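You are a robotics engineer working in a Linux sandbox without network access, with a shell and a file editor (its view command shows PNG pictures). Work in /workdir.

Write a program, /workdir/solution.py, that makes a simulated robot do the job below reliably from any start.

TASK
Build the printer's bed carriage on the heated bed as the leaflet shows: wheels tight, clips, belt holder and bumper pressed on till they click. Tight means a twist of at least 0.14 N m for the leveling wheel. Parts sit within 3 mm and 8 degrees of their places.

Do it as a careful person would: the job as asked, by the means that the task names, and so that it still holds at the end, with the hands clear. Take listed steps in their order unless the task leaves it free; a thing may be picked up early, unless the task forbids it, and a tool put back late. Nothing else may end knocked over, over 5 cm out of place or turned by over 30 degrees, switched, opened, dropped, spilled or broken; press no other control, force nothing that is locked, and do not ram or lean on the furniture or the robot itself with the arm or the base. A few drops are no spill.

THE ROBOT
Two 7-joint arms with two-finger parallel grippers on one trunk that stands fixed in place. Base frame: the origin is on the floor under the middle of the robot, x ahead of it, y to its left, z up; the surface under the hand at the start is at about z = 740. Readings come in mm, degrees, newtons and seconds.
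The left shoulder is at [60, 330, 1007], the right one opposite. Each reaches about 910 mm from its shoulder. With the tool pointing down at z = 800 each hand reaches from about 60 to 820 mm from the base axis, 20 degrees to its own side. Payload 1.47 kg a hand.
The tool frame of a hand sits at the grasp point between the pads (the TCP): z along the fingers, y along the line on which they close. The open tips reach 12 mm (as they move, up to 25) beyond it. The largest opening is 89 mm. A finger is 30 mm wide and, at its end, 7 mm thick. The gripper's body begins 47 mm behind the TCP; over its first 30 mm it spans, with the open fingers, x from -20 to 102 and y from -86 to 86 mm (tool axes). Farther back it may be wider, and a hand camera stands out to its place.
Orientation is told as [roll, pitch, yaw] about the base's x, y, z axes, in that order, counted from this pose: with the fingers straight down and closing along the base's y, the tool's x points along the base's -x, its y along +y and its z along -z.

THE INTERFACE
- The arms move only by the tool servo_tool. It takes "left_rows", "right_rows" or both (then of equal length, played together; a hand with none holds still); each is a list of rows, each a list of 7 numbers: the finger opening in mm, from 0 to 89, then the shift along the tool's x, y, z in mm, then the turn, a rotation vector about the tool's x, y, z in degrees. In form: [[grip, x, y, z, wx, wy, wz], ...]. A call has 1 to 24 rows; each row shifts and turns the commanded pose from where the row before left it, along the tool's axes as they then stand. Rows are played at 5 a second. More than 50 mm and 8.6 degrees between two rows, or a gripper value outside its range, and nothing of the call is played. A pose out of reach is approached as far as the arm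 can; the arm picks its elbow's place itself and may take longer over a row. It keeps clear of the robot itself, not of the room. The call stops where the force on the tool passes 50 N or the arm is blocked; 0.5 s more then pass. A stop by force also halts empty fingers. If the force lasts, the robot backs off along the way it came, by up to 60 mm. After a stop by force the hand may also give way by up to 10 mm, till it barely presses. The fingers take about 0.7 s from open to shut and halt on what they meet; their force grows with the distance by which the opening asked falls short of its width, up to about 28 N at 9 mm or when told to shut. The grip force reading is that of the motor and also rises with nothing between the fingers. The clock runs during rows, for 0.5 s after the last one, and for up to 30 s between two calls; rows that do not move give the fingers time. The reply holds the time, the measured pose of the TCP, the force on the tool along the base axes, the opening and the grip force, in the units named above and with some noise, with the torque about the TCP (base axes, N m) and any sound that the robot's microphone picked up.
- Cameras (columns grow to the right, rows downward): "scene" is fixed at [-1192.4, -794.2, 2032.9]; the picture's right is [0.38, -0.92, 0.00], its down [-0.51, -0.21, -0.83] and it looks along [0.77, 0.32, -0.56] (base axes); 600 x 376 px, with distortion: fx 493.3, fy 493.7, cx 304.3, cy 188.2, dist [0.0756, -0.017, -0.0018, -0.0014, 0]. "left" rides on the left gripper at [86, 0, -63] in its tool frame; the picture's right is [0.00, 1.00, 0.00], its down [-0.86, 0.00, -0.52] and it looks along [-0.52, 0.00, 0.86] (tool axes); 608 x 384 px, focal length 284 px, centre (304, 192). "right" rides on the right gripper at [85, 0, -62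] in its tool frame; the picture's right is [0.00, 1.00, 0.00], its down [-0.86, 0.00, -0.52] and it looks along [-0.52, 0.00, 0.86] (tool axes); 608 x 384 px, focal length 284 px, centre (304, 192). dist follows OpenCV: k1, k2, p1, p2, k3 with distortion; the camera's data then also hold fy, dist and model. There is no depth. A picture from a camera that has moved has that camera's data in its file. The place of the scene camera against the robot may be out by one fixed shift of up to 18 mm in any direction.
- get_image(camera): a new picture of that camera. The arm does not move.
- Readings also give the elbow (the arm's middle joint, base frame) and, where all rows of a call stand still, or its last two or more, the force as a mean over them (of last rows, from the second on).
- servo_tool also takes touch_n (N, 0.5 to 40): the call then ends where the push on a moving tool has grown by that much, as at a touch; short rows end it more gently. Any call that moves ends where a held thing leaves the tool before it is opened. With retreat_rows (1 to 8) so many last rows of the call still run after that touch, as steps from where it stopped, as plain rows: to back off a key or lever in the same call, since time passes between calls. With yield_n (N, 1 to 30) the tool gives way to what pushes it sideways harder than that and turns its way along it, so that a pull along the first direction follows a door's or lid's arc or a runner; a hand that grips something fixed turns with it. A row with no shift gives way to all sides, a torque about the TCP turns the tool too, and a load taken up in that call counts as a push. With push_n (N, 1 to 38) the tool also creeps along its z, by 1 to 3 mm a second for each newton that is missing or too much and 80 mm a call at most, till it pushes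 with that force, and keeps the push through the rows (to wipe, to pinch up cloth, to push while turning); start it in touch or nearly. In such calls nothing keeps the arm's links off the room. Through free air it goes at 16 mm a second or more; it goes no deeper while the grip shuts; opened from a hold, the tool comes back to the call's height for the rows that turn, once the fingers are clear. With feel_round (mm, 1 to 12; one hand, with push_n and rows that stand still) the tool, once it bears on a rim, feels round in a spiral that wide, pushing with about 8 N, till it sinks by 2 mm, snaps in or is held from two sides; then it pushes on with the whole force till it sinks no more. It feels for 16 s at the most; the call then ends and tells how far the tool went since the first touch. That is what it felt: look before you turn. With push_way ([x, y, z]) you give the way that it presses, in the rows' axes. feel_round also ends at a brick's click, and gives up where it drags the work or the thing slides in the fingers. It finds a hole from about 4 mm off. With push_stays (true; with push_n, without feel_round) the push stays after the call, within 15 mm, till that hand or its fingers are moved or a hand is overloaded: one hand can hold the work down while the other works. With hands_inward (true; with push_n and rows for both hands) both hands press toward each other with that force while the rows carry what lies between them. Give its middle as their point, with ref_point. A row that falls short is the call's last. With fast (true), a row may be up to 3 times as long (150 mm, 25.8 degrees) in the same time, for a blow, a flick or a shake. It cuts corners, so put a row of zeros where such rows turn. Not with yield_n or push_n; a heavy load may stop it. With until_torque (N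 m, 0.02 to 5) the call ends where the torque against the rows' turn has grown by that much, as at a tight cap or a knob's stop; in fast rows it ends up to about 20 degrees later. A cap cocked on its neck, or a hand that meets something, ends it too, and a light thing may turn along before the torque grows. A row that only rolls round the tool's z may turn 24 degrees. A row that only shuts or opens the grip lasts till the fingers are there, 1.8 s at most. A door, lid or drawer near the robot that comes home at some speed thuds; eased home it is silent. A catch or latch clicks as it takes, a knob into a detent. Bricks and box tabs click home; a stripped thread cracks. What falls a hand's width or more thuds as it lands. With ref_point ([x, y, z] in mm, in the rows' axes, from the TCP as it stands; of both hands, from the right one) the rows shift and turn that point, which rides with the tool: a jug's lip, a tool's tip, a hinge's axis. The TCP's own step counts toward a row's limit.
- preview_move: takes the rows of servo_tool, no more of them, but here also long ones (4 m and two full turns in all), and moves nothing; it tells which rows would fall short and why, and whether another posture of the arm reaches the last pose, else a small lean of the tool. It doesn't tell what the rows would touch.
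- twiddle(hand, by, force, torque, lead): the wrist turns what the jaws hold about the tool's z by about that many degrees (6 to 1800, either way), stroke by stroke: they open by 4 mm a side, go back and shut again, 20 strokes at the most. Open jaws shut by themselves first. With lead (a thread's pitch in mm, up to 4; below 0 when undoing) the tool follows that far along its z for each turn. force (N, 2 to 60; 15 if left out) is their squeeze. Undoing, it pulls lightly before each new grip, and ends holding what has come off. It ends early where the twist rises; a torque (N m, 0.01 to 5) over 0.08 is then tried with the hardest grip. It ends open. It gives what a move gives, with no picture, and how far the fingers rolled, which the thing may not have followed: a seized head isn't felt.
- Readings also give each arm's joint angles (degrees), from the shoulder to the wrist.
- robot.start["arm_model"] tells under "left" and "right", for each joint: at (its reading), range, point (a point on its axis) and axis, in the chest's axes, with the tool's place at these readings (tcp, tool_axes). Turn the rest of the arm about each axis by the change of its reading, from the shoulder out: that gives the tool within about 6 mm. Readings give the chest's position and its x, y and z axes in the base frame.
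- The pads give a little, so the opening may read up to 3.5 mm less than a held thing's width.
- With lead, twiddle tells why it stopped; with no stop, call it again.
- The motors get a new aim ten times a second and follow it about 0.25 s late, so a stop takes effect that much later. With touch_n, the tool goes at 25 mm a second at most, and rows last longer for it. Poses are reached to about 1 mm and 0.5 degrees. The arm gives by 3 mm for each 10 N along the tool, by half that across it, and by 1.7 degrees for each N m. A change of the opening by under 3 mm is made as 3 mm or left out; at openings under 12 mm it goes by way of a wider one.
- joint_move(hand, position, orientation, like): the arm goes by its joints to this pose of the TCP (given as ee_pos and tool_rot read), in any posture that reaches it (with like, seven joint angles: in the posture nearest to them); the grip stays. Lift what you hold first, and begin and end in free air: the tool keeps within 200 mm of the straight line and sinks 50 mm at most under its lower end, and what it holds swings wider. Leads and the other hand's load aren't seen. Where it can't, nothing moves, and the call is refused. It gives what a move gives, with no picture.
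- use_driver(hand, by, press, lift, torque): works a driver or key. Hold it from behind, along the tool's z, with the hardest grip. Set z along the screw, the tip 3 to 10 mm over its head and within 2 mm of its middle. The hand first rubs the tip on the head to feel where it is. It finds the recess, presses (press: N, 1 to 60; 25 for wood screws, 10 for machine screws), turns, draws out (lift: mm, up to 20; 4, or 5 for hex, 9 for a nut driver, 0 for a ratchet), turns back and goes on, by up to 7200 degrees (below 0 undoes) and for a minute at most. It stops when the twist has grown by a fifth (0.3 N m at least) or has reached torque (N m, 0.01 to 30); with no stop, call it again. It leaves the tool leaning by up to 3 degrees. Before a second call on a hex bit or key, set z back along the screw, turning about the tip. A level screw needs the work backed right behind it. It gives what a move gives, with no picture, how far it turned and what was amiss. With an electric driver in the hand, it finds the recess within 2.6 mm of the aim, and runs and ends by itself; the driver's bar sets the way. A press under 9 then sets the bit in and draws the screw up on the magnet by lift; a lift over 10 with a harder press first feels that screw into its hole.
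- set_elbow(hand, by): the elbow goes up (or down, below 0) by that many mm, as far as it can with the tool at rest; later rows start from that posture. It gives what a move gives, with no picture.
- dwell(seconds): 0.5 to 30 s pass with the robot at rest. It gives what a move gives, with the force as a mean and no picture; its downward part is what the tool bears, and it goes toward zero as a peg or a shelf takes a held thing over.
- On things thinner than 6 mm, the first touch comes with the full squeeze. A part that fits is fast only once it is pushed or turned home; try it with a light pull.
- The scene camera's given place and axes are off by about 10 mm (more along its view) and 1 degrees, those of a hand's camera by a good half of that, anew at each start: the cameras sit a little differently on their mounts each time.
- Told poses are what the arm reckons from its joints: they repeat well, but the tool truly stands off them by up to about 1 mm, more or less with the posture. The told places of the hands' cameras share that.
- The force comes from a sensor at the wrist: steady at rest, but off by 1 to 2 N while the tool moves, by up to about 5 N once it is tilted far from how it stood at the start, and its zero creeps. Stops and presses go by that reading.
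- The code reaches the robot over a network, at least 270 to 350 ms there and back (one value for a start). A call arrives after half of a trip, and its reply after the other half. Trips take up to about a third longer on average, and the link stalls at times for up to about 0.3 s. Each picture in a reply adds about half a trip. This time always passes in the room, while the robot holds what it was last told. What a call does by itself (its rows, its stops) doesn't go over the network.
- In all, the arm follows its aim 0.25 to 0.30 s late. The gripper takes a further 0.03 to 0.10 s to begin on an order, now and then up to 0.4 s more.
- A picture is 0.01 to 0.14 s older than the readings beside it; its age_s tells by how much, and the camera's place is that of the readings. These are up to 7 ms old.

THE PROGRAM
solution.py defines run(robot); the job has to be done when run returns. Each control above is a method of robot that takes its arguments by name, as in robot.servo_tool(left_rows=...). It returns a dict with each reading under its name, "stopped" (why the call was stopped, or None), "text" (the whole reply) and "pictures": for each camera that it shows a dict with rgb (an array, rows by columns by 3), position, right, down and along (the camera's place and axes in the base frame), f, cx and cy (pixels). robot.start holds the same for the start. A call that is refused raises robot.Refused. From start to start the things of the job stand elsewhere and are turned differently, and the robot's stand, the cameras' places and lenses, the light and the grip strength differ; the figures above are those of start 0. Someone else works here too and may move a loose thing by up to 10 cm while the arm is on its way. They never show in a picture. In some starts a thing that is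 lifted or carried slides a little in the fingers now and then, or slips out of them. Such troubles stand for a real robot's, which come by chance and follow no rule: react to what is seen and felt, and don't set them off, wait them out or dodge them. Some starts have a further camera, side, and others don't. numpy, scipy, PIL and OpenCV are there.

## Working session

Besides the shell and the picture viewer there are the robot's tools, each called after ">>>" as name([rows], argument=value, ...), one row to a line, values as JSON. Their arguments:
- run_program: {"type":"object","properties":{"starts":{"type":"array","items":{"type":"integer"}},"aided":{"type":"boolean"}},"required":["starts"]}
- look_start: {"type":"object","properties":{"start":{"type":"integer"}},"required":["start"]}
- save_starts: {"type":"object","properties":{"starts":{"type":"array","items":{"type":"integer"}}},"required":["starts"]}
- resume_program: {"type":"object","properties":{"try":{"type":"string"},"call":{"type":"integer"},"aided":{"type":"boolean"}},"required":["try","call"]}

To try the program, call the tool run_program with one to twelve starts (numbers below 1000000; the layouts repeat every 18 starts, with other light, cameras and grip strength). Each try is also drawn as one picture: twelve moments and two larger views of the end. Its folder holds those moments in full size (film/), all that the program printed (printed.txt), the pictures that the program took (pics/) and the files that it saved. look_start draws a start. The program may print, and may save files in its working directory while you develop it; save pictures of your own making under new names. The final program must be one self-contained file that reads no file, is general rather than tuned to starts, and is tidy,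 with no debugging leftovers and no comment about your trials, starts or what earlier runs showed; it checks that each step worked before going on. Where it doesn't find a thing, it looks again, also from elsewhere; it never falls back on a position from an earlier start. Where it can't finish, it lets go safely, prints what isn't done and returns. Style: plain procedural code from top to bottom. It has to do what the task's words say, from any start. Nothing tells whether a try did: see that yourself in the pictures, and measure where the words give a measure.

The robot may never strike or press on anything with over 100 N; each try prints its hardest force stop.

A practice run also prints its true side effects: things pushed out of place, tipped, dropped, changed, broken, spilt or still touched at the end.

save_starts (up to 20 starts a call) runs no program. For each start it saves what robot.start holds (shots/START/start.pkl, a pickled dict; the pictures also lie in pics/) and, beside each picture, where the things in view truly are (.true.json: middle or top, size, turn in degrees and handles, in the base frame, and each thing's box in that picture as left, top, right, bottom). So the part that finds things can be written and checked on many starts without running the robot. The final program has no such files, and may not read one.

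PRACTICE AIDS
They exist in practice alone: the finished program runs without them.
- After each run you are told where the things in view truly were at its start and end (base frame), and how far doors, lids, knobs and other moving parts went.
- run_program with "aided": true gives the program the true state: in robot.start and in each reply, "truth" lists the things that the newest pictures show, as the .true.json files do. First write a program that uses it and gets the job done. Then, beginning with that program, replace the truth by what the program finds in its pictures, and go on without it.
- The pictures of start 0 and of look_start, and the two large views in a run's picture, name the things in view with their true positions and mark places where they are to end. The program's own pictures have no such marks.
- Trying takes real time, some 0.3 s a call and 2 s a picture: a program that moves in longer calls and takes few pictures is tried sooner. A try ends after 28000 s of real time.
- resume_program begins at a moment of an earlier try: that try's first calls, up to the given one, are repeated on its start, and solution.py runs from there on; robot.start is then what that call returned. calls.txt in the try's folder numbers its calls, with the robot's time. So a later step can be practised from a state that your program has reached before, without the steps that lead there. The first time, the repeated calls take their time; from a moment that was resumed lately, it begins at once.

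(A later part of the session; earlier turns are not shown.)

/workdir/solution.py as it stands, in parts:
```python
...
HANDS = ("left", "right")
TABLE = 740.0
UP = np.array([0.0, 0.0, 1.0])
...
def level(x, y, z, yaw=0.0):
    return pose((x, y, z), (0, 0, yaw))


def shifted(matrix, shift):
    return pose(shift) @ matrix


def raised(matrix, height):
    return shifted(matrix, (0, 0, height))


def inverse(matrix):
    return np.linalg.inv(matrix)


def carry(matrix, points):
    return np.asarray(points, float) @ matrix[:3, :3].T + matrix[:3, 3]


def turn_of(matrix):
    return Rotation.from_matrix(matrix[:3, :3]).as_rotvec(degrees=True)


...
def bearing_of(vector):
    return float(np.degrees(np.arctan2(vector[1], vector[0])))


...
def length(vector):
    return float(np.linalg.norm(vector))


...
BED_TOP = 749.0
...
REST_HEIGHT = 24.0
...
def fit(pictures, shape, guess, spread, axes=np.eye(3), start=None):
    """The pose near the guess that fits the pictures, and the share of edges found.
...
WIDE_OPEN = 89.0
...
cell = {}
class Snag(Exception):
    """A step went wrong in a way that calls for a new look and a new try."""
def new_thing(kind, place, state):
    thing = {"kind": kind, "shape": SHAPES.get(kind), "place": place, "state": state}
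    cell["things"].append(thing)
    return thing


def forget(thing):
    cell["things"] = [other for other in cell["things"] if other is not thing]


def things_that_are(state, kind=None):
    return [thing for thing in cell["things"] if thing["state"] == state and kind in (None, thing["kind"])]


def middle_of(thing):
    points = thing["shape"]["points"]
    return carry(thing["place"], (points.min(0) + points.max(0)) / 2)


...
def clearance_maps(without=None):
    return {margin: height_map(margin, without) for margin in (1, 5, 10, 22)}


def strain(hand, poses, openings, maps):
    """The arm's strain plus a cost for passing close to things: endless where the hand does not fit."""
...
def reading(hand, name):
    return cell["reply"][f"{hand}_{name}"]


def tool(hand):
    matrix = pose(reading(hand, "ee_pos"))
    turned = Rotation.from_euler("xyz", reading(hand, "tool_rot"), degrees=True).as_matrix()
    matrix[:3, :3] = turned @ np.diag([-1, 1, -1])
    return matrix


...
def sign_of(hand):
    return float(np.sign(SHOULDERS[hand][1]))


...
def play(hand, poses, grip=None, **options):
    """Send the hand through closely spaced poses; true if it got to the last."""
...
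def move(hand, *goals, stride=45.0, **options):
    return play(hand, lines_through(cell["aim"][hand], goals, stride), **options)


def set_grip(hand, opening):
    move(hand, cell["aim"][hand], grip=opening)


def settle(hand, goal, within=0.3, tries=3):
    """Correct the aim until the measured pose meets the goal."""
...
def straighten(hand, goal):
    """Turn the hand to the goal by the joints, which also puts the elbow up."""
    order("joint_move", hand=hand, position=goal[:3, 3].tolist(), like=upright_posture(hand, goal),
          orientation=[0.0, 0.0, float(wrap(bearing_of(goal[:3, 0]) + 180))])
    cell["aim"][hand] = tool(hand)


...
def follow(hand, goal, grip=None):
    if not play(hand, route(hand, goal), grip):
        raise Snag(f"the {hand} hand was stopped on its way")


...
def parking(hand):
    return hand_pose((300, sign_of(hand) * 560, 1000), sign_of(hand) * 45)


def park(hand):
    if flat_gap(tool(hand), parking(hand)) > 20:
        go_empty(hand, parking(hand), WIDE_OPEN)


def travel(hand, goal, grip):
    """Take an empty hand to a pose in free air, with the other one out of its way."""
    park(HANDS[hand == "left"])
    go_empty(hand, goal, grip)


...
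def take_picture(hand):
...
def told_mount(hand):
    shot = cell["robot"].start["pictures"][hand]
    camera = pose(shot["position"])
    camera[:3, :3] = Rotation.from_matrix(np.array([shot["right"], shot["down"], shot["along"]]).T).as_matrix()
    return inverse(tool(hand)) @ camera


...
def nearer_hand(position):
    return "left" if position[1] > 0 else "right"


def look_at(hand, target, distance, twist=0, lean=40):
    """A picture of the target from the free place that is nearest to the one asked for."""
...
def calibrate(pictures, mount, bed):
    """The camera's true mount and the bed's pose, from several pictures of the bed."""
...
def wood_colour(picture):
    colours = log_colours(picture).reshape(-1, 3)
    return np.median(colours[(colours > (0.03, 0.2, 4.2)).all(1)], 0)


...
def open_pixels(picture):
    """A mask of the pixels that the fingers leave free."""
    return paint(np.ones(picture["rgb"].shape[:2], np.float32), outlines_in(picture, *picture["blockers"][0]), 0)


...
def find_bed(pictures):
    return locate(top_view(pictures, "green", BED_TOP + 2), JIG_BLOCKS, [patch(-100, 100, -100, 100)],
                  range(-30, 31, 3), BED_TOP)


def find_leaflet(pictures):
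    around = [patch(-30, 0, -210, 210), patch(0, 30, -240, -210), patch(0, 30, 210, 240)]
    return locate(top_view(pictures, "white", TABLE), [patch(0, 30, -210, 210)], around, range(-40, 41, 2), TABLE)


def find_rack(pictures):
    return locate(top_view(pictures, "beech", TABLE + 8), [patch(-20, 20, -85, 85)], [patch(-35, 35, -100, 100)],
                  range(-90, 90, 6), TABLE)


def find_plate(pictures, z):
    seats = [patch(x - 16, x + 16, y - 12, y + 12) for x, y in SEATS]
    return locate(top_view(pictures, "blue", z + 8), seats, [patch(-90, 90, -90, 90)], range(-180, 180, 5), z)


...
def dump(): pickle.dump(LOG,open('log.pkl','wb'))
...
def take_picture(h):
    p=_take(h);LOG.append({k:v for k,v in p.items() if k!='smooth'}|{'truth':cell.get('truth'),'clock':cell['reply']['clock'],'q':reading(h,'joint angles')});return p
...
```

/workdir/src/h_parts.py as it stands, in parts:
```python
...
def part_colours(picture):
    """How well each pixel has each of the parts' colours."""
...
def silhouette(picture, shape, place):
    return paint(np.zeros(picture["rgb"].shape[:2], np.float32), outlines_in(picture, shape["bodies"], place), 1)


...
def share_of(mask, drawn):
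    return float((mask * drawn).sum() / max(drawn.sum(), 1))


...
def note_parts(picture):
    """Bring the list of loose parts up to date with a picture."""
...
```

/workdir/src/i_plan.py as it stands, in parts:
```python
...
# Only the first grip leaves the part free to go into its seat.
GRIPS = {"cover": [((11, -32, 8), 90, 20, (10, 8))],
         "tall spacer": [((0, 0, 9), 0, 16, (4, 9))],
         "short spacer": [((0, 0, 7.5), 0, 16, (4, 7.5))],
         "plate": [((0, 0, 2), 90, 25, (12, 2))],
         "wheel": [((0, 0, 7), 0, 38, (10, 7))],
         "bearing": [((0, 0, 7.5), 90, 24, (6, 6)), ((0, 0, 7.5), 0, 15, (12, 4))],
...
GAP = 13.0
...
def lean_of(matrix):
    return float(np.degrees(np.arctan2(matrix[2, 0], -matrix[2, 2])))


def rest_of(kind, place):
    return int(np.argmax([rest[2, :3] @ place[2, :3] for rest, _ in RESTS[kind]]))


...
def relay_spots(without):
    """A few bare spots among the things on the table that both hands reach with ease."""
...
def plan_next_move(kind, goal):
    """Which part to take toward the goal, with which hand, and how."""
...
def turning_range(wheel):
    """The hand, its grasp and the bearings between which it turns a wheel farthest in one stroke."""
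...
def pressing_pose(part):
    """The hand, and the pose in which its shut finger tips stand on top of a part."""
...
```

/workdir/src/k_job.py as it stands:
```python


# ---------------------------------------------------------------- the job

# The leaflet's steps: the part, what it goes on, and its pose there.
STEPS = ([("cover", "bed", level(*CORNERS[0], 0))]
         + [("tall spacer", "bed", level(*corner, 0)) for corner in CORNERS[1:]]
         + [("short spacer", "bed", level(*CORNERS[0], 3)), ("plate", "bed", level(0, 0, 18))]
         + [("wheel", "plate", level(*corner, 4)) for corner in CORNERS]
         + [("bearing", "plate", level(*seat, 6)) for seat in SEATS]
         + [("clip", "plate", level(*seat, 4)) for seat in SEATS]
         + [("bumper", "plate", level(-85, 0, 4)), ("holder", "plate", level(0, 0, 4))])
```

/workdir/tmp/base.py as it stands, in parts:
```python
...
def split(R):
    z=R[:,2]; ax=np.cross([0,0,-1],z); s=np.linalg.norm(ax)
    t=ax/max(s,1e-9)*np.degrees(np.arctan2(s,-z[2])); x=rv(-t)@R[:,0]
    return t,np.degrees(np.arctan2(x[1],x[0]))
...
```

View /workdir/tmp/a.png

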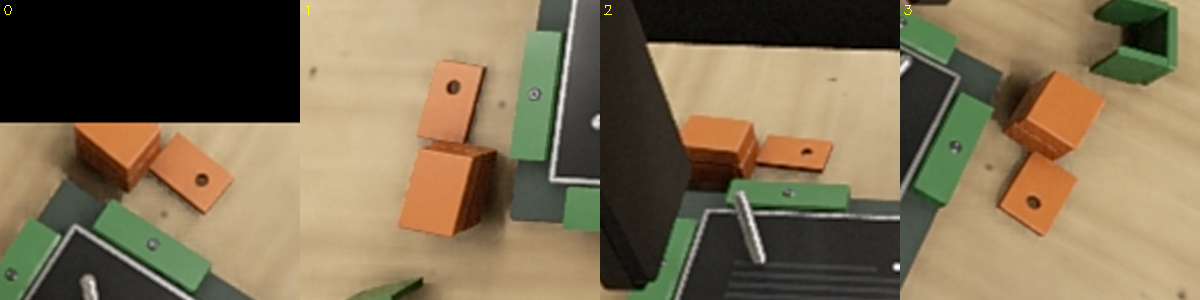

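```bash
cd /workdir && sed -i 's/GRIPS = {"cover": \[((11, -32, 8), 90, 20, (10, 8))\],/GRIPS = {"cover": [((11, -32, 8), 90, 20, (10, 8)), ((11, -32.5, 8), 0, 25, (10, 8))],/' src/i_plan.py
cat > src/j_handle.py <<'E'


# ---------------------------------------------------------------- handling the parts

HOVER = 45.0
# How high above its place a part first meets its screw, pin or seat, and where it stops once it is in.
ENTRIES = {"cover": (28, 0), "tall spacer": (28, 0), "short spacer": (25, 0), "plate": (10, 0), "wheel": (6, 3),
           "bearing": (3.5, 0), "clip": (5.5, 1), "bumper": (7.5, 1.7), "holder": (6, 1.7)}
TIGHT = 0.25


def force_on(hand):
    return np.array(reading(hand, "wrist_force"))


def hold_still(hand, rows=3, **options):
    return play(hand, [cell["aim"][hand]] * rows, **options)


def touch_down(hand, goal, stride=1.0, force=4.0):
    """Go down to the goal or to a touch; returns the height that is left."""
    move(hand, goal, stride=stride, touch_n=force)
    return tool(hand)[2, 3] - goal[2, 3]


def ease(hand, unloaded):
    """Give way until nothing pushes on the tool."""
    for _ in range(5):
        load = force_on(hand) - unloaded
        if length(load) < 2.5:
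            break
        move(hand, shifted(cell["aim"][hand], load * (0.13, 0.13, 0.22)))
    cell["aim"][hand] = tool(hand)


def measure(picture, thing, spread):
    """The pose of a thing as the picture shows it close to where it is thought to be, or None."""
    kind = thing["kind"]
    turns = RESTS[kind][rest_of(kind, thing["place"])][1] > 1
    place, share = fit([picture], thing["shape"], thing["place"], (*spread[:3], 0, 0, spread[3] * turns))
    if kind in COLOURS:
        drawn = silhouette(picture, thing["shape"], place) * open_pixels(picture)
        if share_of(part_colours(picture)[COLOURS[kind]], drawn) < 0.25:
            return None
    return place if share > 0.4 else None


def check_width(hand, width):
    if not -4 < reading(hand, "width") - width < 3:
        raise Snag(f"the {hand} hand does not hold the part")


def pick(plan):
    """Look at the part from close by and take hold of it."""
    part, hand, grasp, width = (plan[key] for key in ("part", "hand", "grasp", "width"))
    part["place"] = plan["start"]
    travel(hand, raised(part["place"] @ grasp, HOVER), width + GAP)
    picture = take_picture(hand)
    place = measure(picture, part, (3, 3, 0.1, 2 if part["kind"] == "plate" else 5))
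    if place is None:
        forget(part)
        cell["lost"].append(middle_of(part))
        raise Snag(f"the {part['kind']} is not where it was")
    part.update(place=place, quality=2.0)
    note_parts(picture)
    goal = place @ grasp
    if np.isinf(strain(hand, goal[None], (width + 3, width + GAP - 3), clearance_maps(part))[0]):
        raise Snag(f"no room for the fingers at the {part['kind']}")
    part["quality"] = 0.0
    cell["failed"].append(goal)
    move(hand, raised(goal, 22))
    settle(hand, raised(goal, 22), 0.6)
    if touch_down(hand, raised(cell["aim"][hand], -22), 2.5, 6) > 2.5:
        raise Snag(f"a finger met something at the {part['kind']}")
    settle(hand, goal, 0.5, 2)
    set_grip(hand, 0)
    check_width(hand, width)
    cell["failed"].pop()
    middle = np.array(GRIPS[part["kind"]][0][0])
    shift = carry(inverse(tool(hand)) @ place, middle) - carry(inverse(grasp), middle)
    forget(part)
    cell["held"] = dict(part, hand=hand, width=width, grasp=shifted(inverse(grasp), shift * (1, 0, 1)))


def look_past_part(hand):
    """Check that the held part sits as it was taken; returns a picture for measuring what lies beyond it."""
    held = cell["held"]
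    check_width(hand, held["width"])
    picture = take_picture(hand)
    spread = (1.0, 0.2, 0.2, 0.1, 0.3, 0.3)
    place, share = fit([picture], held["shape"], tool(hand) @ held["grasp"], spread, tool(hand)[:3, :3])
    if share > 0.4:
        held["grasp"] = inverse(tool(hand)) @ place
    picture["blockers"].append((held["shape"]["bodies"], tool(hand) @ held["grasp"]))
    return picture


def let_go(hand, place, state):
    """Open the fingers and lift them off; returns the part."""
    held, cell["held"] = cell["held"], None
    part = new_thing(held["kind"], place, state)
    set_grip(hand, held["width"] + GAP - 3)
    move(hand, raised(cell["aim"][hand], 20), stride=5)
    move(hand, raised(cell["aim"][hand], HOVER - 20))
    return part


def set_down(place):
    """Put the held part on the table."""
    hand = cell["held"]["hand"]
    goal = place @ inverse(cell["held"]["grasp"])
    follow(hand, raised(goal, 20))
    settle(hand, raised(goal, 8), 0.6, 2)
    unloaded = force_on(hand)
    touch_down(hand, raised(cell["aim"][hand], -12), 1.0, 3)
    ease(hand, unloaded)
    let_go(hand, place, "loose")


def enter(hand, goal, rim, rest):
    """Lower the held part onto its screw, pin or seat and feel for the way in; true if it went in."""
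    move(hand, raised(goal, rim + 3))
    settle(hand, raised(goal, rim + 3), 0.25)
    unloaded = force_on(hand)
    touch_down(hand, raised(cell["aim"][hand], rest - rim - 6))
    allowed = rest + min(4.0, 0.55 * (rim - rest))
    if tool(hand)[2, 3] - goal[2, 3] > allowed - 0.7:
        hold_still(hand, push_n=6, feel_round=4)
    inside = tool(hand)[2, 3] - goal[2, 3] < allowed
    ease(hand, unloaded)
    return inside


def seat(base, offset):
    """Put the held part in its place on the bed or the plate; returns the part."""
    held = cell["held"]
    hand, (rim, rest) = held["hand"], ENTRIES[held["kind"]]
    follow(hand, raised(base["place"] @ offset @ inverse(held["grasp"]), rim + 10))
    for _ in range(3):
        place, share = fit([look_past_part(hand)], base["shape"], base["place"], (1, 1, 0.05, 0, 0, 0.2))
        if share > 0.4:
            base["place"] = place
        goal = base["place"] @ offset @ inverse(held["grasp"])
        if enter(hand, goal, rim, rest):
            check_width(hand, held["width"])
            return let_go(hand, base["place"] @ offset, "fitted")
        move(hand, raised(cell["aim"][hand], 10), stride=4)
    raise Snag(f"the {held['kind']} does not go in")


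def mean_twist(hand, poses):
    """Play the poses, stand still, and tell the torque about the upright."""
    play(hand, poses + [poses[-1]] * 2)
    return reading(hand, "torque")[2]


def tighten(wheel):
    """Screw a wheel down, stroke by stroke, until it resists with the torque that counts as tight."""
    hand, grasp, first, last = turning_range(wheel)
    centre = wheel["place"][:3, 3] + UP

    def arc(start, end, step):
        return [level(*centre, side) @ grasp for side in np.linspace(start, end, int(abs(end - start) / step) + 2)[1:]]

    travel(hand, raised(level(*centre, first) @ grasp, 25), 38 + GAP)
    settle(hand, raised(level(*centre, first) @ grasp, 25))
    if touch_down(hand, raised(cell["aim"][hand], -25), 2.5, 6) > 2.5:
        raise Snag("a finger met something at the wheel")
    centre += cell["aim"][hand][:3, 3] - (level(*centre, first) @ grasp)[:3, 3]
    turned = 0
    while turned < 3000:
        unloaded, zero = force_on(hand), reading(hand, "torque")[2]
        set_grip(hand, 0)
        check_width(hand, 38)
        centre += 0.08 * (force_on(hand) - unloaded) * (1, 1, 0)
        side, twist = last, 0.0
        if not play(hand, arc(first, last, 8.3), until_torque=0.1):
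            side = first - (first - bearing_of((tool(hand) @ inverse(grasp))[:3, 0]) + 20) % 360 + 20
            while twist < TIGHT and side > last - 10:
                side -= 3
                twist = mean_twist(hand, [level(*centre, side) @ grasp]) - zero
        loaded = force_on(hand)
        set_grip(hand, 38 + GAP)
        if twist >= TIGHT:
            move(hand, raised(cell["aim"][hand], HOVER), stride=10)
            return
        centre += 0.08 * (loaded - force_on(hand)) * (1, 1, 0)
        turned += first - side
        play(hand, arc(side, first, 22), fast=True)
    raise Snag("the wheel does not get tight")


def press(part):
    """Press a part straight down with the shut finger tips until it clicks."""
    hand, goal = pressing_pose(part)
    travel(hand, raised(goal, 25), 0)
    settle(hand, raised(goal, 8), 0.5)
    unloaded = force_on(hand)
    touch_down(hand, raised(cell["aim"][hand], -10))
    clicked = False
    for _ in range(12):
        load = force_on(hand) - unloaded
        clicked = "heard: snap" in cell["reply"]["text"]
        if clicked or load[2] > 42:
            break
        move(hand, shifted(cell["aim"][hand], load * (0.12, 0.12, 0) - UP * min(2.0, 0.25 * (45 - load[2]))))
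    ease(hand, unloaded)
    move(hand, raised(cell["aim"][hand], 30))
    if not clicked:
        raise Snag(f"the {part['kind']} does not click")
E
cat >> src/k_job.py <<'E'
BED_VIEWS = ((240, 0, 35), (220, 120, 25), (190, 30, 0), (230, -90, 15))
SURVEYS = ((((-120, 130), (130, 130), (130, 390), (-120, 390)), 0, 40),
           (((-170, 20), (-170, 260), (0, 260), (170, 260), (170, 20), (20, 500)), 40, 20),
           (((-150, 130), (150, 130), (150, 400), (-150, 400), (0, 620)), -50, 30))


def only(kind):
    return next(thing for thing in cell["things"] if thing["kind"] == kind)


def missing(kind):
    """How many parts of this kind are not accounted for."""
    return sum(step[0] == kind for step in STEPS) - sum(thing["kind"] == kind for thing in cell["things"])


def survey(hand, spots, twist, lean):
    """Pictures of the table on one hand's side of the bed."""
    for ahead, aside in spots:
        try:
            yield look_at(hand, carry(only("bed")["place"], (ahead, sign_of(hand) * aside, TABLE - BED_TOP)), 270,
                          sign_of(hand) * twist, lean)
        except Snag:
            continue


def find_workplace():
    """Find the bed and the leaflet, calibrate both hand cameras on the bed, and find everything else."""
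    for hand in HANDS:
        move(hand, shifted(tool(hand), parking(hand)[:3, 3] - tool(hand)[:3, 3]))
        straighten(hand, parking(hand))
    wide = {hand: look_at(hand, (600, sign_of(hand) * 130, TABLE), 360, sign_of(hand) * 20, 50) for hand in HANDS}
    bed = new_thing("bed", find_bed(wide.values())[1], "fixed")
    new_thing("leaflet", find_leaflet(wide.values())[1], "fixed")
    plate = new_thing("plate", find_plate(wide.values(), TABLE + REST_HEIGHT)[1], "loose")
    pictures = []
    for hand in reversed(HANDS):
        target = carry(bed["place"], (-20, 20 * sign_of(hand), 0))
        views = [look_at(hand, target, distance, sign_of(hand) * twist, lean) for distance, twist, lean in BED_VIEWS]
        table = list(survey(hand, *SURVEYS[0]))
        cell["mount"][hand], bed["place"], _, _ = calibrate([wide[hand]] + views + table[:2], cell["mount"][hand], bed["place"])
        cell["wood"][hand] = np.median([wood_colour(picture) for picture in table], 0)
        pictures += [dict(picture, camera=picture["tool"] @ cell["mount"][hand]) for picture in views + table]
    plate["place"] = find_plate(pictures, TABLE + REST_HEIGHT)[1]
    new_thing("rest", raised(plate["place"], -REST_HEIGHT), "fixed")
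    new_thing("rack", find_rack(pictures, bed["place"])[1], "fixed")
    for picture in pictures:
        note_parts(picture)
    look_for(COLOURS)
    cell["area"] = ConvexHull([middle_of(thing)[:2] for thing in things_that_are("loose") + [bed]]).equations


def look_for(kinds):
    """Look where parts went missing, and then all over the table, until none of these kinds is short."""
    while cell["lost"]:
        spot = cell["lost"].pop()
        note_parts(look_at(nearer_hand(spot), spot, 250, 0, 25))
    for (spots, twist, lean), hand in itertools.product(SURVEYS[1:] + SURVEYS[:1], reversed(HANDS)):
        pictures = survey(hand, spots, twist, lean)
        while any(missing(kind) > 0 for kind in kinds) and (picture := next(pictures, None)):
            note_parts(picture)


def recover():
    """Get the hand that was at work free and empty."""
    hand, held = cell["busy"], cell["held"]
    cell["aim"][hand] = tool(hand)
    if held and abs(reading(hand, "width") - held["width"]) < 8:
        move(hand, raised(tool(hand), 30), stride=6)
        spot = min(relay_spots(None), key=lambda spot: length(spot - tool(hand)[:3, 3]))
        set_down(shifted(tool(hand) @ held["grasp"], (0, 0, 0)))
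    elif held:
        cell["held"] = None
        cell["lost"].append(np.array([*tool(hand)[:2, 3], TABLE]))
    move(hand, raised(tool(hand), 40), stride=6, grip=max(cell["grip"][hand], reading(hand, "width") + 8))


def install(kind, base, offset):
    """Bring a part of this kind to its place and fasten it."""
    for _ in range(8):
        try:
            if cell["lost"] or not things_that_are("loose", kind):
                look_for([kind])
            if not things_that_are("loose", kind):
                raise Snag(f"no {kind} is to be seen")
            plan = plan_next_move(kind, base["place"] @ offset)
            pick(plan)
            if not plan["seating"]:
                set_down(plan["goal"])
                continue
            part = seat(base, inverse(base["place"]) @ plan["goal"])
            picture = take_picture(plan["hand"])
            place = measure(picture, part, (1, 1, 1, 0.5 if kind == "plate" else 2))
            if kind == "plate" and place is not None:
                part["place"] = place
            if kind == "wheel":
                tighten(part)
            if kind in ("clip", "bumper", "holder"):
                press(part)
            return
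        except Snag as snag:
            print(f"{snag}: trying again")
            recover()
    raise Snag(f"the {kind} could not be fitted")


def run(robot):
    cell.update(robot=robot, reply=robot.start, things=[], held=None, busy="left", failed=[], lost=[], wood={})
    cell.update(aim={hand: tool(hand) for hand in HANDS}, grip={hand: WIDE_OPEN for hand in HANDS},
                mount={hand: told_mount(hand) for hand in HANDS})
    steps = list(STEPS)
    try:
        find_workplace()
        while steps:
            kind, base, offset = steps[0]
            install(kind, only(base), offset)
            steps.pop(0)
    except (Snag, robot.Refused) as trouble:
        print(f"Stopped: {trouble}. Not done: {', '.join(step[0] for step in steps)}.")
    for hand in HANDS:
        park(hand)
E
cat > tmp/trace.py <<'E'


# ---- development tracing (not part of the final program)
import pickle,time,traceback
np.set_printoptions(precision=1,suppress=True,linewidth=200)
LOG=[];TR=open('trace.txt','w');NCALL=[0]
def tr(*a):
    print('%4d %4.0f'%(NCALL[0],cell['reply']['clock']),*a,file=TR,flush=True)
def extra(r):
    return ' '.join(l[:170] for l in r['text'].split('\n') if not l.startswith(('left_','right_','chest','clock','head','left joints','right joints','stops so far')))
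def near_truth(at):
    T=[t for t in (cell.get('truth') or []) if 'centre' in t]
    if not T: return ''
    t=min(T,key=lambda t:length(np.array(t['centre'])-at));return 'TRUE %s %s y%s t%s'%(t['name'][-7:],np.array(t['centre'])-at,t.get('yaw'),t.get('tilt'))
class Spy:
    def __init__(s,r): s.r=r;s.start=r.start;s.Refused=r.Refused
    def __getattr__(s,k):
        def call(**kw):
            NCALL[0]+=1
            r=getattr(s.r,k)(**kw)
            if k=='get_image': cell['truth']=r.get('truth');return r
            h=kw.get('hand') or ('left' if 'left_rows' in kw else 'right');e=extra(r);cell['reply']=r
            if e.strip() and (k!='joint_move' or r['stopped']): tr('   >',h[0],tool(h)[:3,3],'F',force_on(h),'w',r[h+'_width'],{a:b for a,b in kw.items() if 'rows' not in a},e.replace('the commanded pose','cp').replace('the force on the tool changed by as much as was asked','touch')[:150])
            return r
        return call
def wrapf(name,before=None,after=None):
    f=globals()[name]
    def g(*a,**k):
        if before: before(*a,**k)
        r=f(*a,**k)
        if after: after(r,*a,**k)
        return r
    globals()[name]=g
def keep(p,h):
    LOG.append({k:v for k,v in p.items() if k!='smooth'}|{'blockers':list(p['blockers']),'truth':cell.get('truth'),'call':NCALL[0],'held':cell['held'] and {k:v for k,v in cell['held'].items() if k!='shape'},'things':[{k:v for k,v in t.items() if k!='shape'} for t in cell['things']]})
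wrapf('take_picture',after=keep)
wrapf('install',before=lambda k,b,o:(tr('==',k,o[:2,3]),STATES.__setitem__(NCALL[0],pickle.dumps({a:b for a,b in cell.items() if a not in('robot','reply','things','truth')}|{'things':[{k:v for k,v in t.items() if k!='shape'} for t in cell['things']]}))))
STATES={}
wrapf('plan_next_move',after=lambda p,*a:tr('plan',p['hand'],'seat' if p['seating'] else 'RELAY',p['start'][:3,3],p['goal'][:3,3],'lean %.0f/%.0f cost %.1f'%(lean_of(p['start']@p['grasp']),lean_of(p['goal']@p['grasp']),p['cost'])))
def _meas(r,p,t,s):
    tr('measure',t['kind'],None if r is None else (r[:3,3]-t['place'][:3,3],turn_of(r@inverse(t['place']))[2].round(1)),near_truth(middle_of(dict(t,place=t['place'] if r is None else r))))
wrapf('measure',after=_meas)
wrapf('pick',after=lambda r,p:tr('held w',reading(p['hand'],'width'),'F',force_on(p['hand'])))
def _lp(h): cell['g0']=cell['held']['grasp']
def _lp2(p,h):
    H=cell['held'];T=tool(h);q=dict(p,blockers=p['blockers'][:1]);Q,s=fit([q],H['shape'],T@cell['g0'],(3,.3,3,1,6,2),T[:3,:3]);Q=inverse(T)@Q
    tr('inhand',(H['grasp']-cell['g0'])[:3,3],'free',(Q-cell['g0'])[:3,3],turn_of(Q@inverse(cell['g0'])),'%.2f'%s,near_truth(middle_of(dict(H,place=T@H['grasp']))))
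wrapf('look_past_part',_lp,_lp2)
wrapf('enter',after=lambda r,h,g,*a:tr('enter',r,tool(h)[:3,3]-g[:3,3]))
wrapf('mean_twist',after=lambda r,h,p:tr('twist %.2f'%r,force_on(h)))
wrapf('turning_range',after=lambda r,w:tr('turn',r[0],'%.0f %.0f lean %.0f'%(r[2],r[3],lean_of(r[1]))))
wrapf('recover',before=lambda:tr('RECOVER',traceback.format_exc().strip().split('\n')[-1]))
wrapf('ease',before=lambda h,u:tr('ease',force_on(h)-u) if length(force_on(h)-u)>8 else 0)
wrapf('find_workplace',after=lambda r:tr('found',only('bed')['place'][:3,3],{k:missing(k) for k in COLOURS if missing(k)}))
_run=run
def run(robot):
    try: _run(Spy(robot))
    except BaseException:
        tr(traceback.format_exc());raise
    finally:
        tr('END');pickle.dump(LOG,open('log.pkl','wb'));pickle.dump(STATES,open('states.pkl','wb'))
E
cat > build.sh <<'E'
#!/bin/bash
# build.sh [extra files]: the program, with development tracing if files are given
cat src/[a-y]_*.py "$@" > solution.py; python3 -m pyflakes solution.py 2>/dev/null | head; python3 -c "import ast;ast.parse(open('solution.py').read())"
E
chmod +x build.sh; ./build.sh tmp/trace.py; wc -l solution.py
```

```text
1520 solution.py
```

>>> run_program(starts=[1,4], aided=true)

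```text
start 1: the program ran to its end; ended at 1303 s after 557 calls; force stops 0; side effects: none; picture: runs/026_start1/film.png
truly, at the start (base frame, mm): terminal cover middle [344.0, -149.0, 748.0], turned -96.0 degrees; short spacer middle [485.0, -263.0, 747.0], turned -151.0 degrees; tall spacer middle [673.0, -203.0, 749.0], turned -178.0 degrees; tall spacer middle [467.0, -302.0, 749.0], turned -14.0 degrees; tall spacer middle [540.0, -277.0, 749.0], turned -144.0 degrees; carriage plate middle [567.0, 226.0, 770.0], turned -92.0 degrees; linear bearing middle [357.0, -329.0, 747.0], turned 46.0 degrees; linear bearing middle [713.0, -360.0, 747.0], turned -109.0 degrees; linear bearing middle [554.0, -328.0, 747.0], turned -23.0 degrees; leveling wheel middle [577.0, -560.0, 747.0], turned -148.0 degrees; leveling wheel middle [437.0, -442.0, 747.0], turned -40.0 degrees; leveling wheel middle [598.0, -454.0, 747.0], turned 27.0 degrees; leveling wheel middle [327.0, -459.0, 747.0], turned 11.0 degrees; bearing clip middle [331.0, -212.0, 748.0], turned -75.0 degrees; bearing clip middle [602.0, -240.0, 748.0], turned -150.0 degrees; bearing clip middle [338.0, -281.0, 748.0], turned -151.0 degrees
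truly, at the end (base frame, mm): terminal cover middle [582.0, 18.0, 757.0], turned -90.0 degrees; tall spacer middle [406.0, 35.0, 758.0], turned 167.0 degrees; tall spacer middle [407.0, -134.0, 758.0], turned 9.0 degrees; carriage plate middle [491.0, -49.0, 773.0], turned -90.0 degrees; linear bearing middle [491.0, -92.0, 780.0], turned 90.0 degrees; linear bearing middle [457.0, -6.0, 780.0], turned -90.0 degrees; linear bearing middle [525.0, -8.0, 780.0], turned 90.0 degrees; leveling wheel middle [407.0, 35.0, 778.0], turned -67.0 degrees; leveling wheel middle [577.0, -135.0, 778.0], turned -21.0 degrees; leveling wheel middle [577.0, 35.0, 778.0], turned 73.0 degrees; leveling wheel middle [407.0, -135.0, 778.0], turned 72.0 degrees; bearing clip middle [331.0, -212.0, 748.0], turned -75.0 degrees; bearing clip middle [602.0, -240.0, 748.0], turned -150.0 degrees; bearing clip middle [525.0, -7.0, 782.0], turned -90.0 degrees; belt holder middle [321.0, 63.0, 750.0], turned -94.0 degrees; end bumper middle [661.0, 97.0, 749.0], turned 20.0 degrees
the bearing is not where it was: trying again
the left hand was stopped on its way: trying again
the left hand was stopped on its way: trying again
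the left hand was stopped on its way: trying again
the left hand was stopped on its way: trying again
the left hand was stopped on its way: trying again
the left hand was stopped on its way: trying again
the left hand was stopped on its way: trying again
the left hand was stopped on its way: trying again
Stopped: the clip could not be fitted. Not done: clip, clip, bumper, holder.

start 4: the program ran to its end; ended at 1860 s after 819 calls; force stops 0; side effects: none; picture: runs/026_start4/film.png
truly, at the start (base frame, mm): terminal cover middle [384.0, 299.0, 748.0], turned -115.0 degrees; short spacer middle [402.0, -331.0, 747.0], turned -23.0 degrees; tall spacer middle [474.0, -233.0, 749.0], turned -97.0 degrees; tall spacer middle [572.0, -119.0, 749.0], turned -141.0 degrees; tall spacer middle [301.0, 23.0, 749.0], turned 97.0 degrees; carriage plate middle [533.0, 343.0, 770.0], turned -88.0 degrees; linear bearing middle [550.0, -196.0, 747.0], turned 79.0 degrees; linear bearing middle [484.0, -96.0, 747.0], turned 52.0 degrees; linear bearing middle [627.0, -184.0, 747.0], turned -123.0 degrees; leveling wheel middle [633.0, -101.0, 747.0], turned -89.0 degrees; leveling wheel middle [491.0, -172.0, 747.0], turned 129.0 degrees; leveling wheel middle [475.0, -315.0, 747.0], turned 22.0 degrees; leveling wheel middle [336.0, -238.0, 747.0], turned 142.0 degrees; bearing clip middle [317.0, 271.0, 748.0], turned -19.0 degrees; bearing clip middle [328.0, -63.0, 748.0], turned -121.0 degrees; bearing clip middle [304.0, 134.0, 748.0], turned -13.0 degrees
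truly, at the end (base frame, mm): tall spacer middle [407.0, 186.0, 758.0], turned -68.0 degrees; tall spacer middle [407.0, 15.0, 758.0], turned 98.0 degrees; carriage plate middle [492.0, 101.0, 773.0], turned -90.0 degrees; linear bearing middle [463.0, 144.0, 783.0], turned 87.0 degrees; leveling wheel middle [577.0, 185.0, 778.0], turned 159.0 degrees; leveling wheel middle [407.0, 185.0, 778.0], turned 80.0 degrees; leveling wheel middle [407.0, 15.0, 778.0], turned 172.0 degrees; bearing clip middle [317.0, 271.0, 748.0], turned -19.0 degrees; bearing clip middle [328.0, -63.0, 748.0], turned -121.0 degrees; bearing clip middle [304.0, 134.0, 748.0], turned -13.0 degrees; belt holder middle [462.0, 486.0, 750.0], turned 149.0 degrees; end bumper middle [365.0, 370.0, 749.0], turned -29.0 degrees; carriage rest middle [533.0, 343.0, 752.0], turned -88.0 degrees
a finger met something at the cover: trying again
the wheel is not where it was: trying again
the bearing does not go in: trying again
the bearing is not where it was: trying again
the bearing is not where it was: trying again
no bearing is to be seen: trying again
the bearing is not where it was: trying again
the bearing is not where it was: trying again
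no bearing is to be seen: trying again
no bearing is to be seen: trying again
Stopped: the bearing could not be fitted. Not done: bearing, clip, clip, clip, bumper, holder.
```

```bash
cd /workdir
grep -v "twist\| > .*touch; cp\|^.*measure" runs/026_start1/trace.txt | cut -c1-200 | head -120
```

```text
  56  134 found [491.3 -49.9 749. ] {'bearing': -1}
  56  134 == cover [85. 85.]
  56  134 plan left seat [ 340.3 -129.7  740. ] [576.4  35.1 749. ] lean -10/-10 cost 3.4
  64  170 held w 20.1 F [ 0.2 -0.4  0.7]
  66  174 inhand [-0.3 -0.1 -0. ] free [-0.4 -0.2  0.1] [ 0.1 -0.2 -0.1] 0.95 TRUE l cover [-0.2 -0.2 -0.3] y-90.0 t0
  70  185 enter True [ 0.4 -0.6  0.1]
  74  190 == tall spacer [ 85. -85.]
  74  190 plan right seat [ 541.7 -276.5  740. ] [ 576.5 -134.8  749. ] lean -5/-5 cost 0.8
  83  214 held w 14.8 F [-0.1  0.3  0.1]
  85  216 inhand [-0.9 -0.1 -0. ] free [-2.4 -0.   2.1] [-0.1  2.3  0.1] 0.91 TRUE  spacer [ 0.7 -0.5  0. ] y-129.0 t0
  91  230 enter True [0.4 0.2 0.1]
  95  234 == tall spacer [-85. -85.]
  95  234 plan right seat [ 468.5 -302.9  740. ] [ 407.1 -136.   749. ] lean -5/-5 cost 0.5
 101  246 held w 14.5 F [-0.2 -0.3 -0.2]
 103  249 inhand [0. 0. 0.] free [-2.6 -0.   2.2] [-0.2  2.   0.1] 0.79 TRUE  spacer [ 0.3 -0.6  0.4] y16.0 t0
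 109  268    > r [ 404.6 -137.2  777.8] F [0.2 0.1 0.4] w 15.6 {'push_n': 6, 'feel_round': 4} the right tool went since the first touch: [-0.1, -0.3, -0.1] stopped in row 3 (right hand): it sank and b
 109  268 enter True [-1.3 -1.2 -0.5]
 113  273 == tall spacer [-85.  85.]
 113  273 plan right seat [ 675.  -201.2  740. ] [407.4  35.2 749. ] lean -5/-5 cost 1.0
 122  288 held w 14.5 F [-0.1 -0.3  0. ]
 124  291 inhand [0. 0. 0.] free [-2.2  0.   2. ] [ 0.  2. -0.] 0.64 TRUE  spacer [-0.1 -0.6  0.2] y167.0 t0
 130  304    > r [403.7  32.5 778.1] F [ 0.2 -0.1  0.1] w 15.6 {'push_n': 6, 'feel_round': 4} the right tool went since the first touch: [-1.4, -1.5, -27.4] stopped in row 3 (right hand): it sank and 
 130  304 enter True [-1.5 -1.  -0.1]
 134  308 == short spacer [85. 85.]
 140  322 plan right seat [ 579.5 -259.3  740. ] [577.1  36.3 752. ] lean -5/-5 cost 0.9
 145  336 held w 14.8 F [-0.4 -0.4 -0.2]
 147  340 inhand [-1.3  0.  -0. ] free [-3.3 -0.   2.7] [0.  1.7 0. ] 0.95 TRUE  spacer [ 0.1 -1.  -0.3] y152.0 t0
 152  352 enter True [0.4 0.  0. ]
 156  356 == plate [0. 0.]
 156  356 plan left seat [565.  227.5 764. ] [492.  -50.2 767. ] lean 0/-0 cost 1.1
 168  382 held w 26.0 F [0.9 0.  0.1]
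 170  386 inhand [ 0.8 -0.3 -0.1] free [ 0.3 -0.3 -0.1] [-0.3 -0.3 -0. ] 0.57 TRUE e plate [0.2 0.2 0. ] y-90.0 t0
 175  396 enter True [-0.5 -0.1  0.4]
 179  400 == wheel [85. 85.]
 179  400 plan right seat [ 600.  -454.3  740. ] [575.   36.5 770.8] lean 0/-0 cost 1.3
 191  425 held w 37.6 F [-0.5 -0.8 -0.2]
 193  430 inhand [-1.2 -0.1 -0. ] free [-2.8 -0.   1.2] [-0.1  0.8 -0.1] 0.54 TRUE g wheel [-0.1 -0.4 -0.6] y73.0 t0
 198  438 enter True [ 0.1 -0.5  3.4]
 202  442 turn right 165 -95 lean 0
 243  559 == wheel [ 85. -85.]
 243  559 plan right seat [ 437.7 -441.8  740. ] [ 578.9 -134.   770.8] lean -0/-0 cost 0.7
 252  576 held w 38.4 F [-0.4 -0.9  0. ]
 254  579 inhand [-0.6 -0.  -0. ] free [-2.8 -0.   1.6] [ 0.1  0.7 -0. ] 0.51 TRUE g wheel [-0.5 -1.  -0.2] y-9.0 t0
 260  588 enter True [-0.2 -0.2  4.6]
 264  592 turn right 151 -109 lean 0
 305  710 == wheel [-85. -85.]
 305  710 plan right seat [ 328.6 -459.4  740. ] [ 407.1 -136.   770.8] lean -0/-0 cost 0.7
 312  725 held w 38.1 F [-0.4 -0.9  0. ]
 314  729 inhand [0. 0. 0.] free [-2.3  0.   1.9] [-0.   0.8  0. ] 0.45 TRUE g wheel [ 0.1 -0.7  0.2] y71.0 t1
 319  737 enter True [-0.2 -0.3  3.1]
 323  741 turn right 159 -101 lean 0
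 364  855 == wheel [-85.  85.]
 364  855 plan right seat [ 579.1 -561.1  740. ] [405.3  36.2 770.8] lean -0/0 cost 1.3
 371  868 held w 38.8 F [-0.7 -0.9  0.2]
 373  873 inhand [-1.1 -0.  -0. ] free [-2.5  0.   1.1] [-0.2  0.7 -0. ] 0.48 TRUE g wheel [ 0.1 -0.  -0.4] y-72.0 t0
 378  881 enter True [-0.4  0.6  3.3]
 382  886 turn right 176 -84 lean 0
 422 1002 == bearing [34.3 42. ]
 422 1002 plan right seat [ 554.9 -327.8  740. ] [526.1  -7.4 772.8] lean 0/-0 cost 1.2
 431 1018 held w 24.0 F [-0.4 -1.3  0. ]
 433 1022 inhand [-0.6  0.  -0.1] free [-0.1 -0.  -0.7] [-0.  -0.1  0. ] 0.47 TRUE bearing [-0.6 -0.6 -0.4] y90.0 t0
 438 1030 enter True [ 0.1 -0.1  0. ]
 442 1034 == bearing [  0. -42.]
 442 1034 plan right seat [ 358.1 -329.2  740. ] [492.1 -92.  772.8] lean 0/0 cost 1.2
 448 1047 held w 24.0 F [-0.5 -1.7 -0.1]
 450 1050 inhand [0.2 0.  0. ] free [0.2 0.  0. ] [-0.  -0.1  0.1] 0.95 TRUE bearing [-0.2  0.   0.2] y90.0 t1
 455 1058 enter True [-0.1  0.2  0. ]
 459 1062 == bearing [-34.3  42. ]
 459 1062 plan right seat [ 256.7 -688.6  740. ] [456.9  -8.1 772.8] lean 0/0 cost 2.0
 463 1070 RECOVER <run_path>.Snag: the bearing is not where it was
 466 1077 plan right seat [ 714.3 -359.2  740. ] [456.9  -8.1 772.8] lean 10/10 cost 2.1
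 475 1098 held w 24.0 F [-0.3 -1.6 -0.5]
 477 1102 inhand [-0.3 -0.  -0. ] free [-1.  -0.   0.6] [-0.2  0.2  0.6] 0.63 TRUE bearing [ 0.  -0.2  0.2] y-90.0 t0
 482 1110 enter True [ 0.3  0.  -0.1]
 486 1114 == clip [34.3 42. ]
 486 1114 plan left RELAY [ 345.2 -291.   748. ] [315. -95. 740.] lean 55/-35 cost 6.6
 496 1147 held w 29.6 F [-0.2  0.6  0.3]
 503 1162 plan left seat [315. -95. 740.] [526.1  -7.4 770.9] lean 0/-0 cost 0.7
 508 1172 held w 29.6 F [0.  0.2 0.7]
 510 1177 inhand [-0.5  0.2 -0. ] free [-3.8 -0.2  3.4] [-0.1  1.2 -0.6] 0.86 TRUE ng clip [ 1.5  0.1 -0.1] y-89.0 t1
 514 1191    > l [523.1  -7.  803.8] F [0.6 0.2 1. ] w 29.6 {'push_n': 6, 'feel_round': 4} the left tool went since the first touch: [-2.3, 0.9, -3.4] stopped in row 3 (left hand): it sank and bears a
 514 1191 enter True [-1.9  0.9  1.2]
 532 1215    > l [525.8  -8.7 816.5] F [-4.   3.4 27.2] w 0.0 {} heard: snap
 532 1215 ease [-3.7  3.3 26.6]
 538 1222 == clip [  0. -42.]
 538 1222 plan left RELAY [ 342.  -209.2  748. ] [ 330. -230.  740.] lean -30/60 cost 6.0
 539 1232    > l [ 321.8 -207.   812.5] F [0.1 0.7 0.3] w 42.8 {} left hand out of reach, approached as far as the arm can: row 22 (row 22: the arm would meet the other arm; short by 11.0 mm and 5.0 d
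 539 1232 RECOVER <run_path>.Snag: the left hand was stopped on its way
 540 1234 plan left RELAY [ 342.  -209.2  748. ] [ 330. -230.  740.] lean -30/60 cost 6.0
 541 1240    > l [ 318.9 -211.4  835.3] F [-0.6  1.3  0.2] w 42.8 {} left hand out of reach, approached as far as the arm can: row 3 (row 3: the arm would meet the other arm; short by 19.0 mm and 3.0 
 541 1240 RECOVER <run_path>.Snag: the left hand was stopped on its way
 542 1242 plan left RELAY [ 342.  -209.2  748. ] [ 330. -230.  740.] lean -30/60 cost 6.0
 543 1248    > l [ 317.  -213.1  846.5] F [0.2 0.8 0.4] w 42.8 {} left hand out of reach, approached as far as the arm can: row 4 (row 4: the arm would meet the other arm; short by 30.0 mm and 1.0 deg
 543 1248 RECOVER <run_path>.Snag: the left hand was stopped on its way
 544 1251 plan left RELAY [ 342.  -209.2  748. ] [ 330. -230.  740.] lean -30/60 cost 6.0
 545 1257    > l [ 316.2 -214.9  854.1] F [-0.1  0.5  0.5] w 42.8 {} left hand out of reach, approached as far as the arm can: row 4 (row 4: the arm would meet the other arm; short by 36.0 mm and 1.0 
 545 1257 RECOVER <run_path>.Snag: the left hand was stopped on its way
 546 1259 plan left RELAY [ 342.  -209.2  748. ] [ 330. -230.  740.] lean -30/60 cost 6.0
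 547 1265    > l [ 315.3 -215.2  857.8] F [-0.1  0.7  0.2] w 42.8 {} left hand out of reach, approached as far as the arm can: row 3 (row 3: the arm would meet the other arm; short by 4.0 mm and 0.0 d
 547 1265 RECOVER <run_path>.Snag: the left hand was stopped on its way
 548 1267 plan left RELAY [ 342.  -209.2  748. ] [ 330. -230.  740.] lean -30/60 cost 6.0
 549 1273    > l [ 314.9 -216.   859.3] F [-0.5  0.5  0.1] w 42.8 {} left hand out of reach, approached as far as the arm can: row 4 (row 4: the arm would meet the other arm; short by 16.0 mm and 0.0 
 549 1273 RECOVER <run_path>.Snag: the left hand was stopped on its way
 550 1276 plan left RELAY [ 342.  -209.2  748. ] [ 330. -230.  740.] lean -30/60 cost 6.0
 551 1282    > l [ 315.7 -215.6  858.1] F [-0.1  0.7  0.4] w 42.8 {} left hand out of reach, approached as far as the arm can: row 4 (row 4: the arm would meet the other arm; short by 14.0 mm and 0.0 
 551 1282 RECOVER <run_path>.Snag: the left hand was stopped on its way
 552 1284 plan left RELAY [ 342.  -209.2  748. ] [ 330. -230.  740.] lean -30/60 cost 6.0
 553 1290    > l [ 315.4 -216.1  857.5] F [-0.2  0.7  0.6] w 42.8 {} left hand out of reach, approached as far as the arm can: row 4 (row 4: the arm would meet the other arm; short by 15.0 mm and 0.0 
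 553 1290 RECOVER <run_path>.Snag: the left hand was stopped on its way
 557 1303 END
```

```bash
cd /workdir && grep -v "twist\|held w\|inhand\|enter True\|turn " runs/026_start4/trace.txt | cut -c1-210 | sed -n '1,14p'; echo ...; grep -v "twist" runs/026_start4/trace.txt | sed -n '/== bearing/,$p' | cut -c1-230 | head -48; grep twist runs/026_start1/trace.txt | head -12 | tr '\n' ';'
```

```text
  56  139 found [492.2  99.7 749. ] {}
  56  139 == cover [85. 85.]
  56  139 plan left seat [386.4 318.2 740. ] [577.1 184.8 749. ] lean 0/0 cost 2.7
  58  162 measure cover (array([ 0.4, -0.2,  0. ]), np.float64(0.2)) TRUE l cover [-0.2  0.  -0. ] y-115.0 t0
  63  171 RECOVER <run_path>.Snag: a finger met something at the cover
  64  173 plan left seat [386.8 318.  740. ] [577.1 184.8 749. ] lean 0/0 cost 2.7
  68  182 measure cover (array([-0. ,  0.1, -0. ]), np.float64(0.9)) TRUE l cover [-0.5 -0.1  0. ] y-115.0 t0
  80  207    > l [588.1 152.  779.3] F [ 0.  -0.6  1.1] w 20.1 {'touch_n': 4.0} stopped in row 11 (left hand): touch; cp now lies on the row's line, as far along as the tool got
  84  212 measure cover (array([-0.4,  0.3, -0.4]), np.float64(0.1)) TRUE l cover [ 0.1 -0.6  0.4] y-90.0 t0
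  84  212 == tall spacer [ 85. -85.]
  84  212 plan left seat [ 570.9 -119.6  740. ] [577.2  14.5 749. ] lean 5/5 cost 0.4
  86  219 measure tall spacer (array([ 1.3,  0.2, -0. ]), np.float64(-0.0)) TRUE  spacer [-0.2  0.4  0. ] y-141.0 t0
  97  242    > l [579.2  13.3 778. ] F [-0.3 -0.4  1.1] w 16.0 {'touch_n': 4.0} stopped in row 11 (left hand): touch; cp now lies on the row's line, as far along as the tool got
 101  247 measure tall spacer (array([ 0.1, -0. , -1.1]), np.float64(0.0)) TRUE  spacer [0.4 0.1 1. ] y-126.0 t0
...
 417  970 == bearing [34.3 42. ]
 417  970 plan right seat [481.8 -97.5 740. ] [526.2 139.5 772.9] lean -0/0 cost 1.0
 421  978 measure bearing (array([ 1.5,  0.2, -0. ]), np.float64(0.3)) TRUE bearing [ 0.7  1.3 -0.5] y52.0 t0
 424  984 held w 23.9 F [0.1 0.5 1.4]
 426  988 inhand [-0.6 -0.  -0. ] free [ 0.7  0.  -1.3] [-0.1 -0.2  0.4] 0.79 TRUE bearing [0.5 2.  0.3] y90.0 t0
 433  998 enter True [-0.5 -0.1 -0.1]
 437 1002 measure bearing (array([-0.2, -0.3, -0.1]), np.float64(-0.4)) TRUE bearing [ 0.4  0.8 -0.3] y90.0 t7
 437 1002 == bearing [  0. -42.]
 437 1002 plan right seat [ 624.9 -183.6  740. ] [491.2  55.7 772.9] lean 0/0 cost 1.1
 439 1006 measure bearing (array([ 0.7, -0.6, -0. ]), np.float64(0.0)) TRUE bearing [ 1.4  0.3 -0.5] y-123.0 t0
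 445 1016 held w 23.9 F [0.4 0.3 1.2]
 447 1019 inhand [-0.8  0.  -0. ] free [-2.3 -0.  -1.6] [-0.1  1.2  0.3] 0.92 TRUE bearing [ 0.9  1.7 -0. ] y-91.0 t1
 452 1027    > r [491.5  56.8 805.5] F [0.3 0.6 0.9] w 23.9 {'touch_n': 4.0} stopped in row 10 (right hand): touch; cp now lies on the row's line, as far along as the tool got
 452 1027 enter True [0.3 0.5 0. ]
 456 1032 measure bearing (array([ 0.4,  1.4, -0.4]), np.float64(-0.0)) TRUE bearing [ 0.4  0.9 -0. ] y-90.0 t3
 456 1032 == bearing [-34.3  42. ]
 456 1032 plan right seat [ 549.3 -197.1  740. ] [457.2 139.8 772.9] lean 0/0 cost 1.3
 458 1036 measure bearing (array([-0.1,  0.6,  0. ]), np.float64(-3.0)) TRUE bearing [ 0.8  0.5 -0.5] y79.0 t0
 462 1042 held w 23.9 F [-0.1  0.   1. ]
 464 1046 inhand [-0.1  0.  -0. ] free [1.  0.  1.8] [-0.1 -0.7  0.2] 0.54 TRUE bearing [ 0.3  1.5 -3.3] y90.0 t1
 469 1054    > r [457.9 140.1 808.4] F [0.  0.3 1.5] w 23.9 {'touch_n': 4.0} stopped in row 7 (right hand): touch; cp now lies on the row's line, as far along as the tool got
 470 1071    > r [456.4 141.6 807.9] F [0.4 1.2 5. ] w 23.9 {'push_n': 6, 'feel_round': 4} the right tool went since the first touch: [-1.6, 1.4, -0.3]
 474 1076 enter False [-1.8  0.6  2.9]
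 476 1077 inhand [-0.2 -0.  -0. ] free [1.6 0.  1.3] [-0.1 -0.7  0.4] 0.54 TRUE bearing [ 0.5  2.1 -2.9] y90.0 t0
 479 1082    > r [457.  141.9 808.2] F [0.2 0.3 1.4] w 23.9 {'touch_n': 4.0} stopped in row 8 (right hand): touch; cp now lies on the row's line, as far along as the tool got
 480 1090    > r [455.2 137.2 808.3] F [1.2 1.3 1.3] w 23.9 {'push_n': 6, 'feel_round': 4} the right tool went since the first touch: [-1.7, -4.8, 0.0] stopped in row 3 (right hand): it sank and bears again, or is held from two si
 480 1090 enter False [-1.7 -4.4  3. ]
 482 1091 inhand [-0. -0. -0.] free [1.3 0.  1.7] [-0.  -0.7  0.1] 0.51 TRUE bearing [ 0.9  1.5 -3.3] y90.0 t1
 485 1096    > r [456.  140.2 808.2] F [0.  0.1 1.4] w 23.9 {'touch_n': 4.0} stopped in row 8 (right hand): touch; cp now lies on the row's line, as far along as the tool got
 486 1114    > r [457.3 142.5 807.7] F [ 0.6 -0.6  3.9] w 23.9 {'push_n': 6, 'feel_round': 4} the right tool went since the first touch: [1.0, 2.3, -0.3]
 489 1117 enter False [0.4 2.  2.5]
 490 1119 RECOVER <run_path>.Snag: the bearing does not go in
 498 1134 plan right seat [456.5 141.6 815.6] [456.1 139.1 773. ] lean -1/-0 cost 0.6
 500 1136 measure bearing None TRUE bearing [  6.4   2.3 -40.1] y87.0 t13
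 500 1136 RECOVER <run_path>.Snag: the bearing is not where it was
 515 1172 plan left seat [ 252.3 -231.6  740. ] [456.1 139.1 773. ] lean 0/-0 cost 1.8
 522 1190 measure bearing None TRUE ng rack [159.7  81.6  -3.5] y-90.0 t0
 522 1190 RECOVER <run_path>.Snag: the bearing is not where it was
 611 1386 RECOVER <run_path>.Snag: no bearing is to be seen
 617 1400 plan left seat [ 252.6 -227.2  740. ] [456.1 139.1 773. ] lean -0/-0 cost 1.8
 624 1419 measure bearing None TRUE ng rack [159.4  77.2  -3.5] y-90.0 t0
 624 1419 RECOVER <run_path>.Snag: the bearing is not where it was
 634 1440 plan left seat [ 252.8 -228.4  740. ] [456.1 139.1 773. ] lean 0/-0 cost 1.8
 641 1459 measure bearing None TRUE ng rack [159.2  78.4  -3.5] y-90.0 t0
 641 1459 RECOVER <run_path>.Snag: the bearing is not where it was
 730 1657 RECOVER <run_path>.Snag: no bearing is to be seen
 817 1853 RECOVER <run_path>.Snag: no bearing is to be seen
 819 1860 END
 236  548 twist 0.16 [ 2.3 -1.   0.1]; 237  550 twist 0.19 [ 1.6 -2.5 -0.1]; 238  551 twist 0.20 [ 1.6 -2.7 -0.1]; 239  552 twist 0.24 [ 2.  -2.9 -0.2]; 240  554 twist 0.24 [ 1.7 -2.7 -0.1]; 241  556 twist 0.56 [ 1.8 -2.9 -0.3]; 297  698 twist 0.15 [-0.2 -0.8 -0.3]; 298  700 twist 0.16 [ 0.  -0.8 -0.5]; 299  701 twist 0.18 [-0.4 -0.7 -0.3]; 300  702 twist 0.22 [ 0.  -0.8 -0.4]; 301  704 twist 0.18 [-0.4 -0.9 -0.4]; 302  706 twist 0.20 [-0.6 -0.6  0.1];
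```

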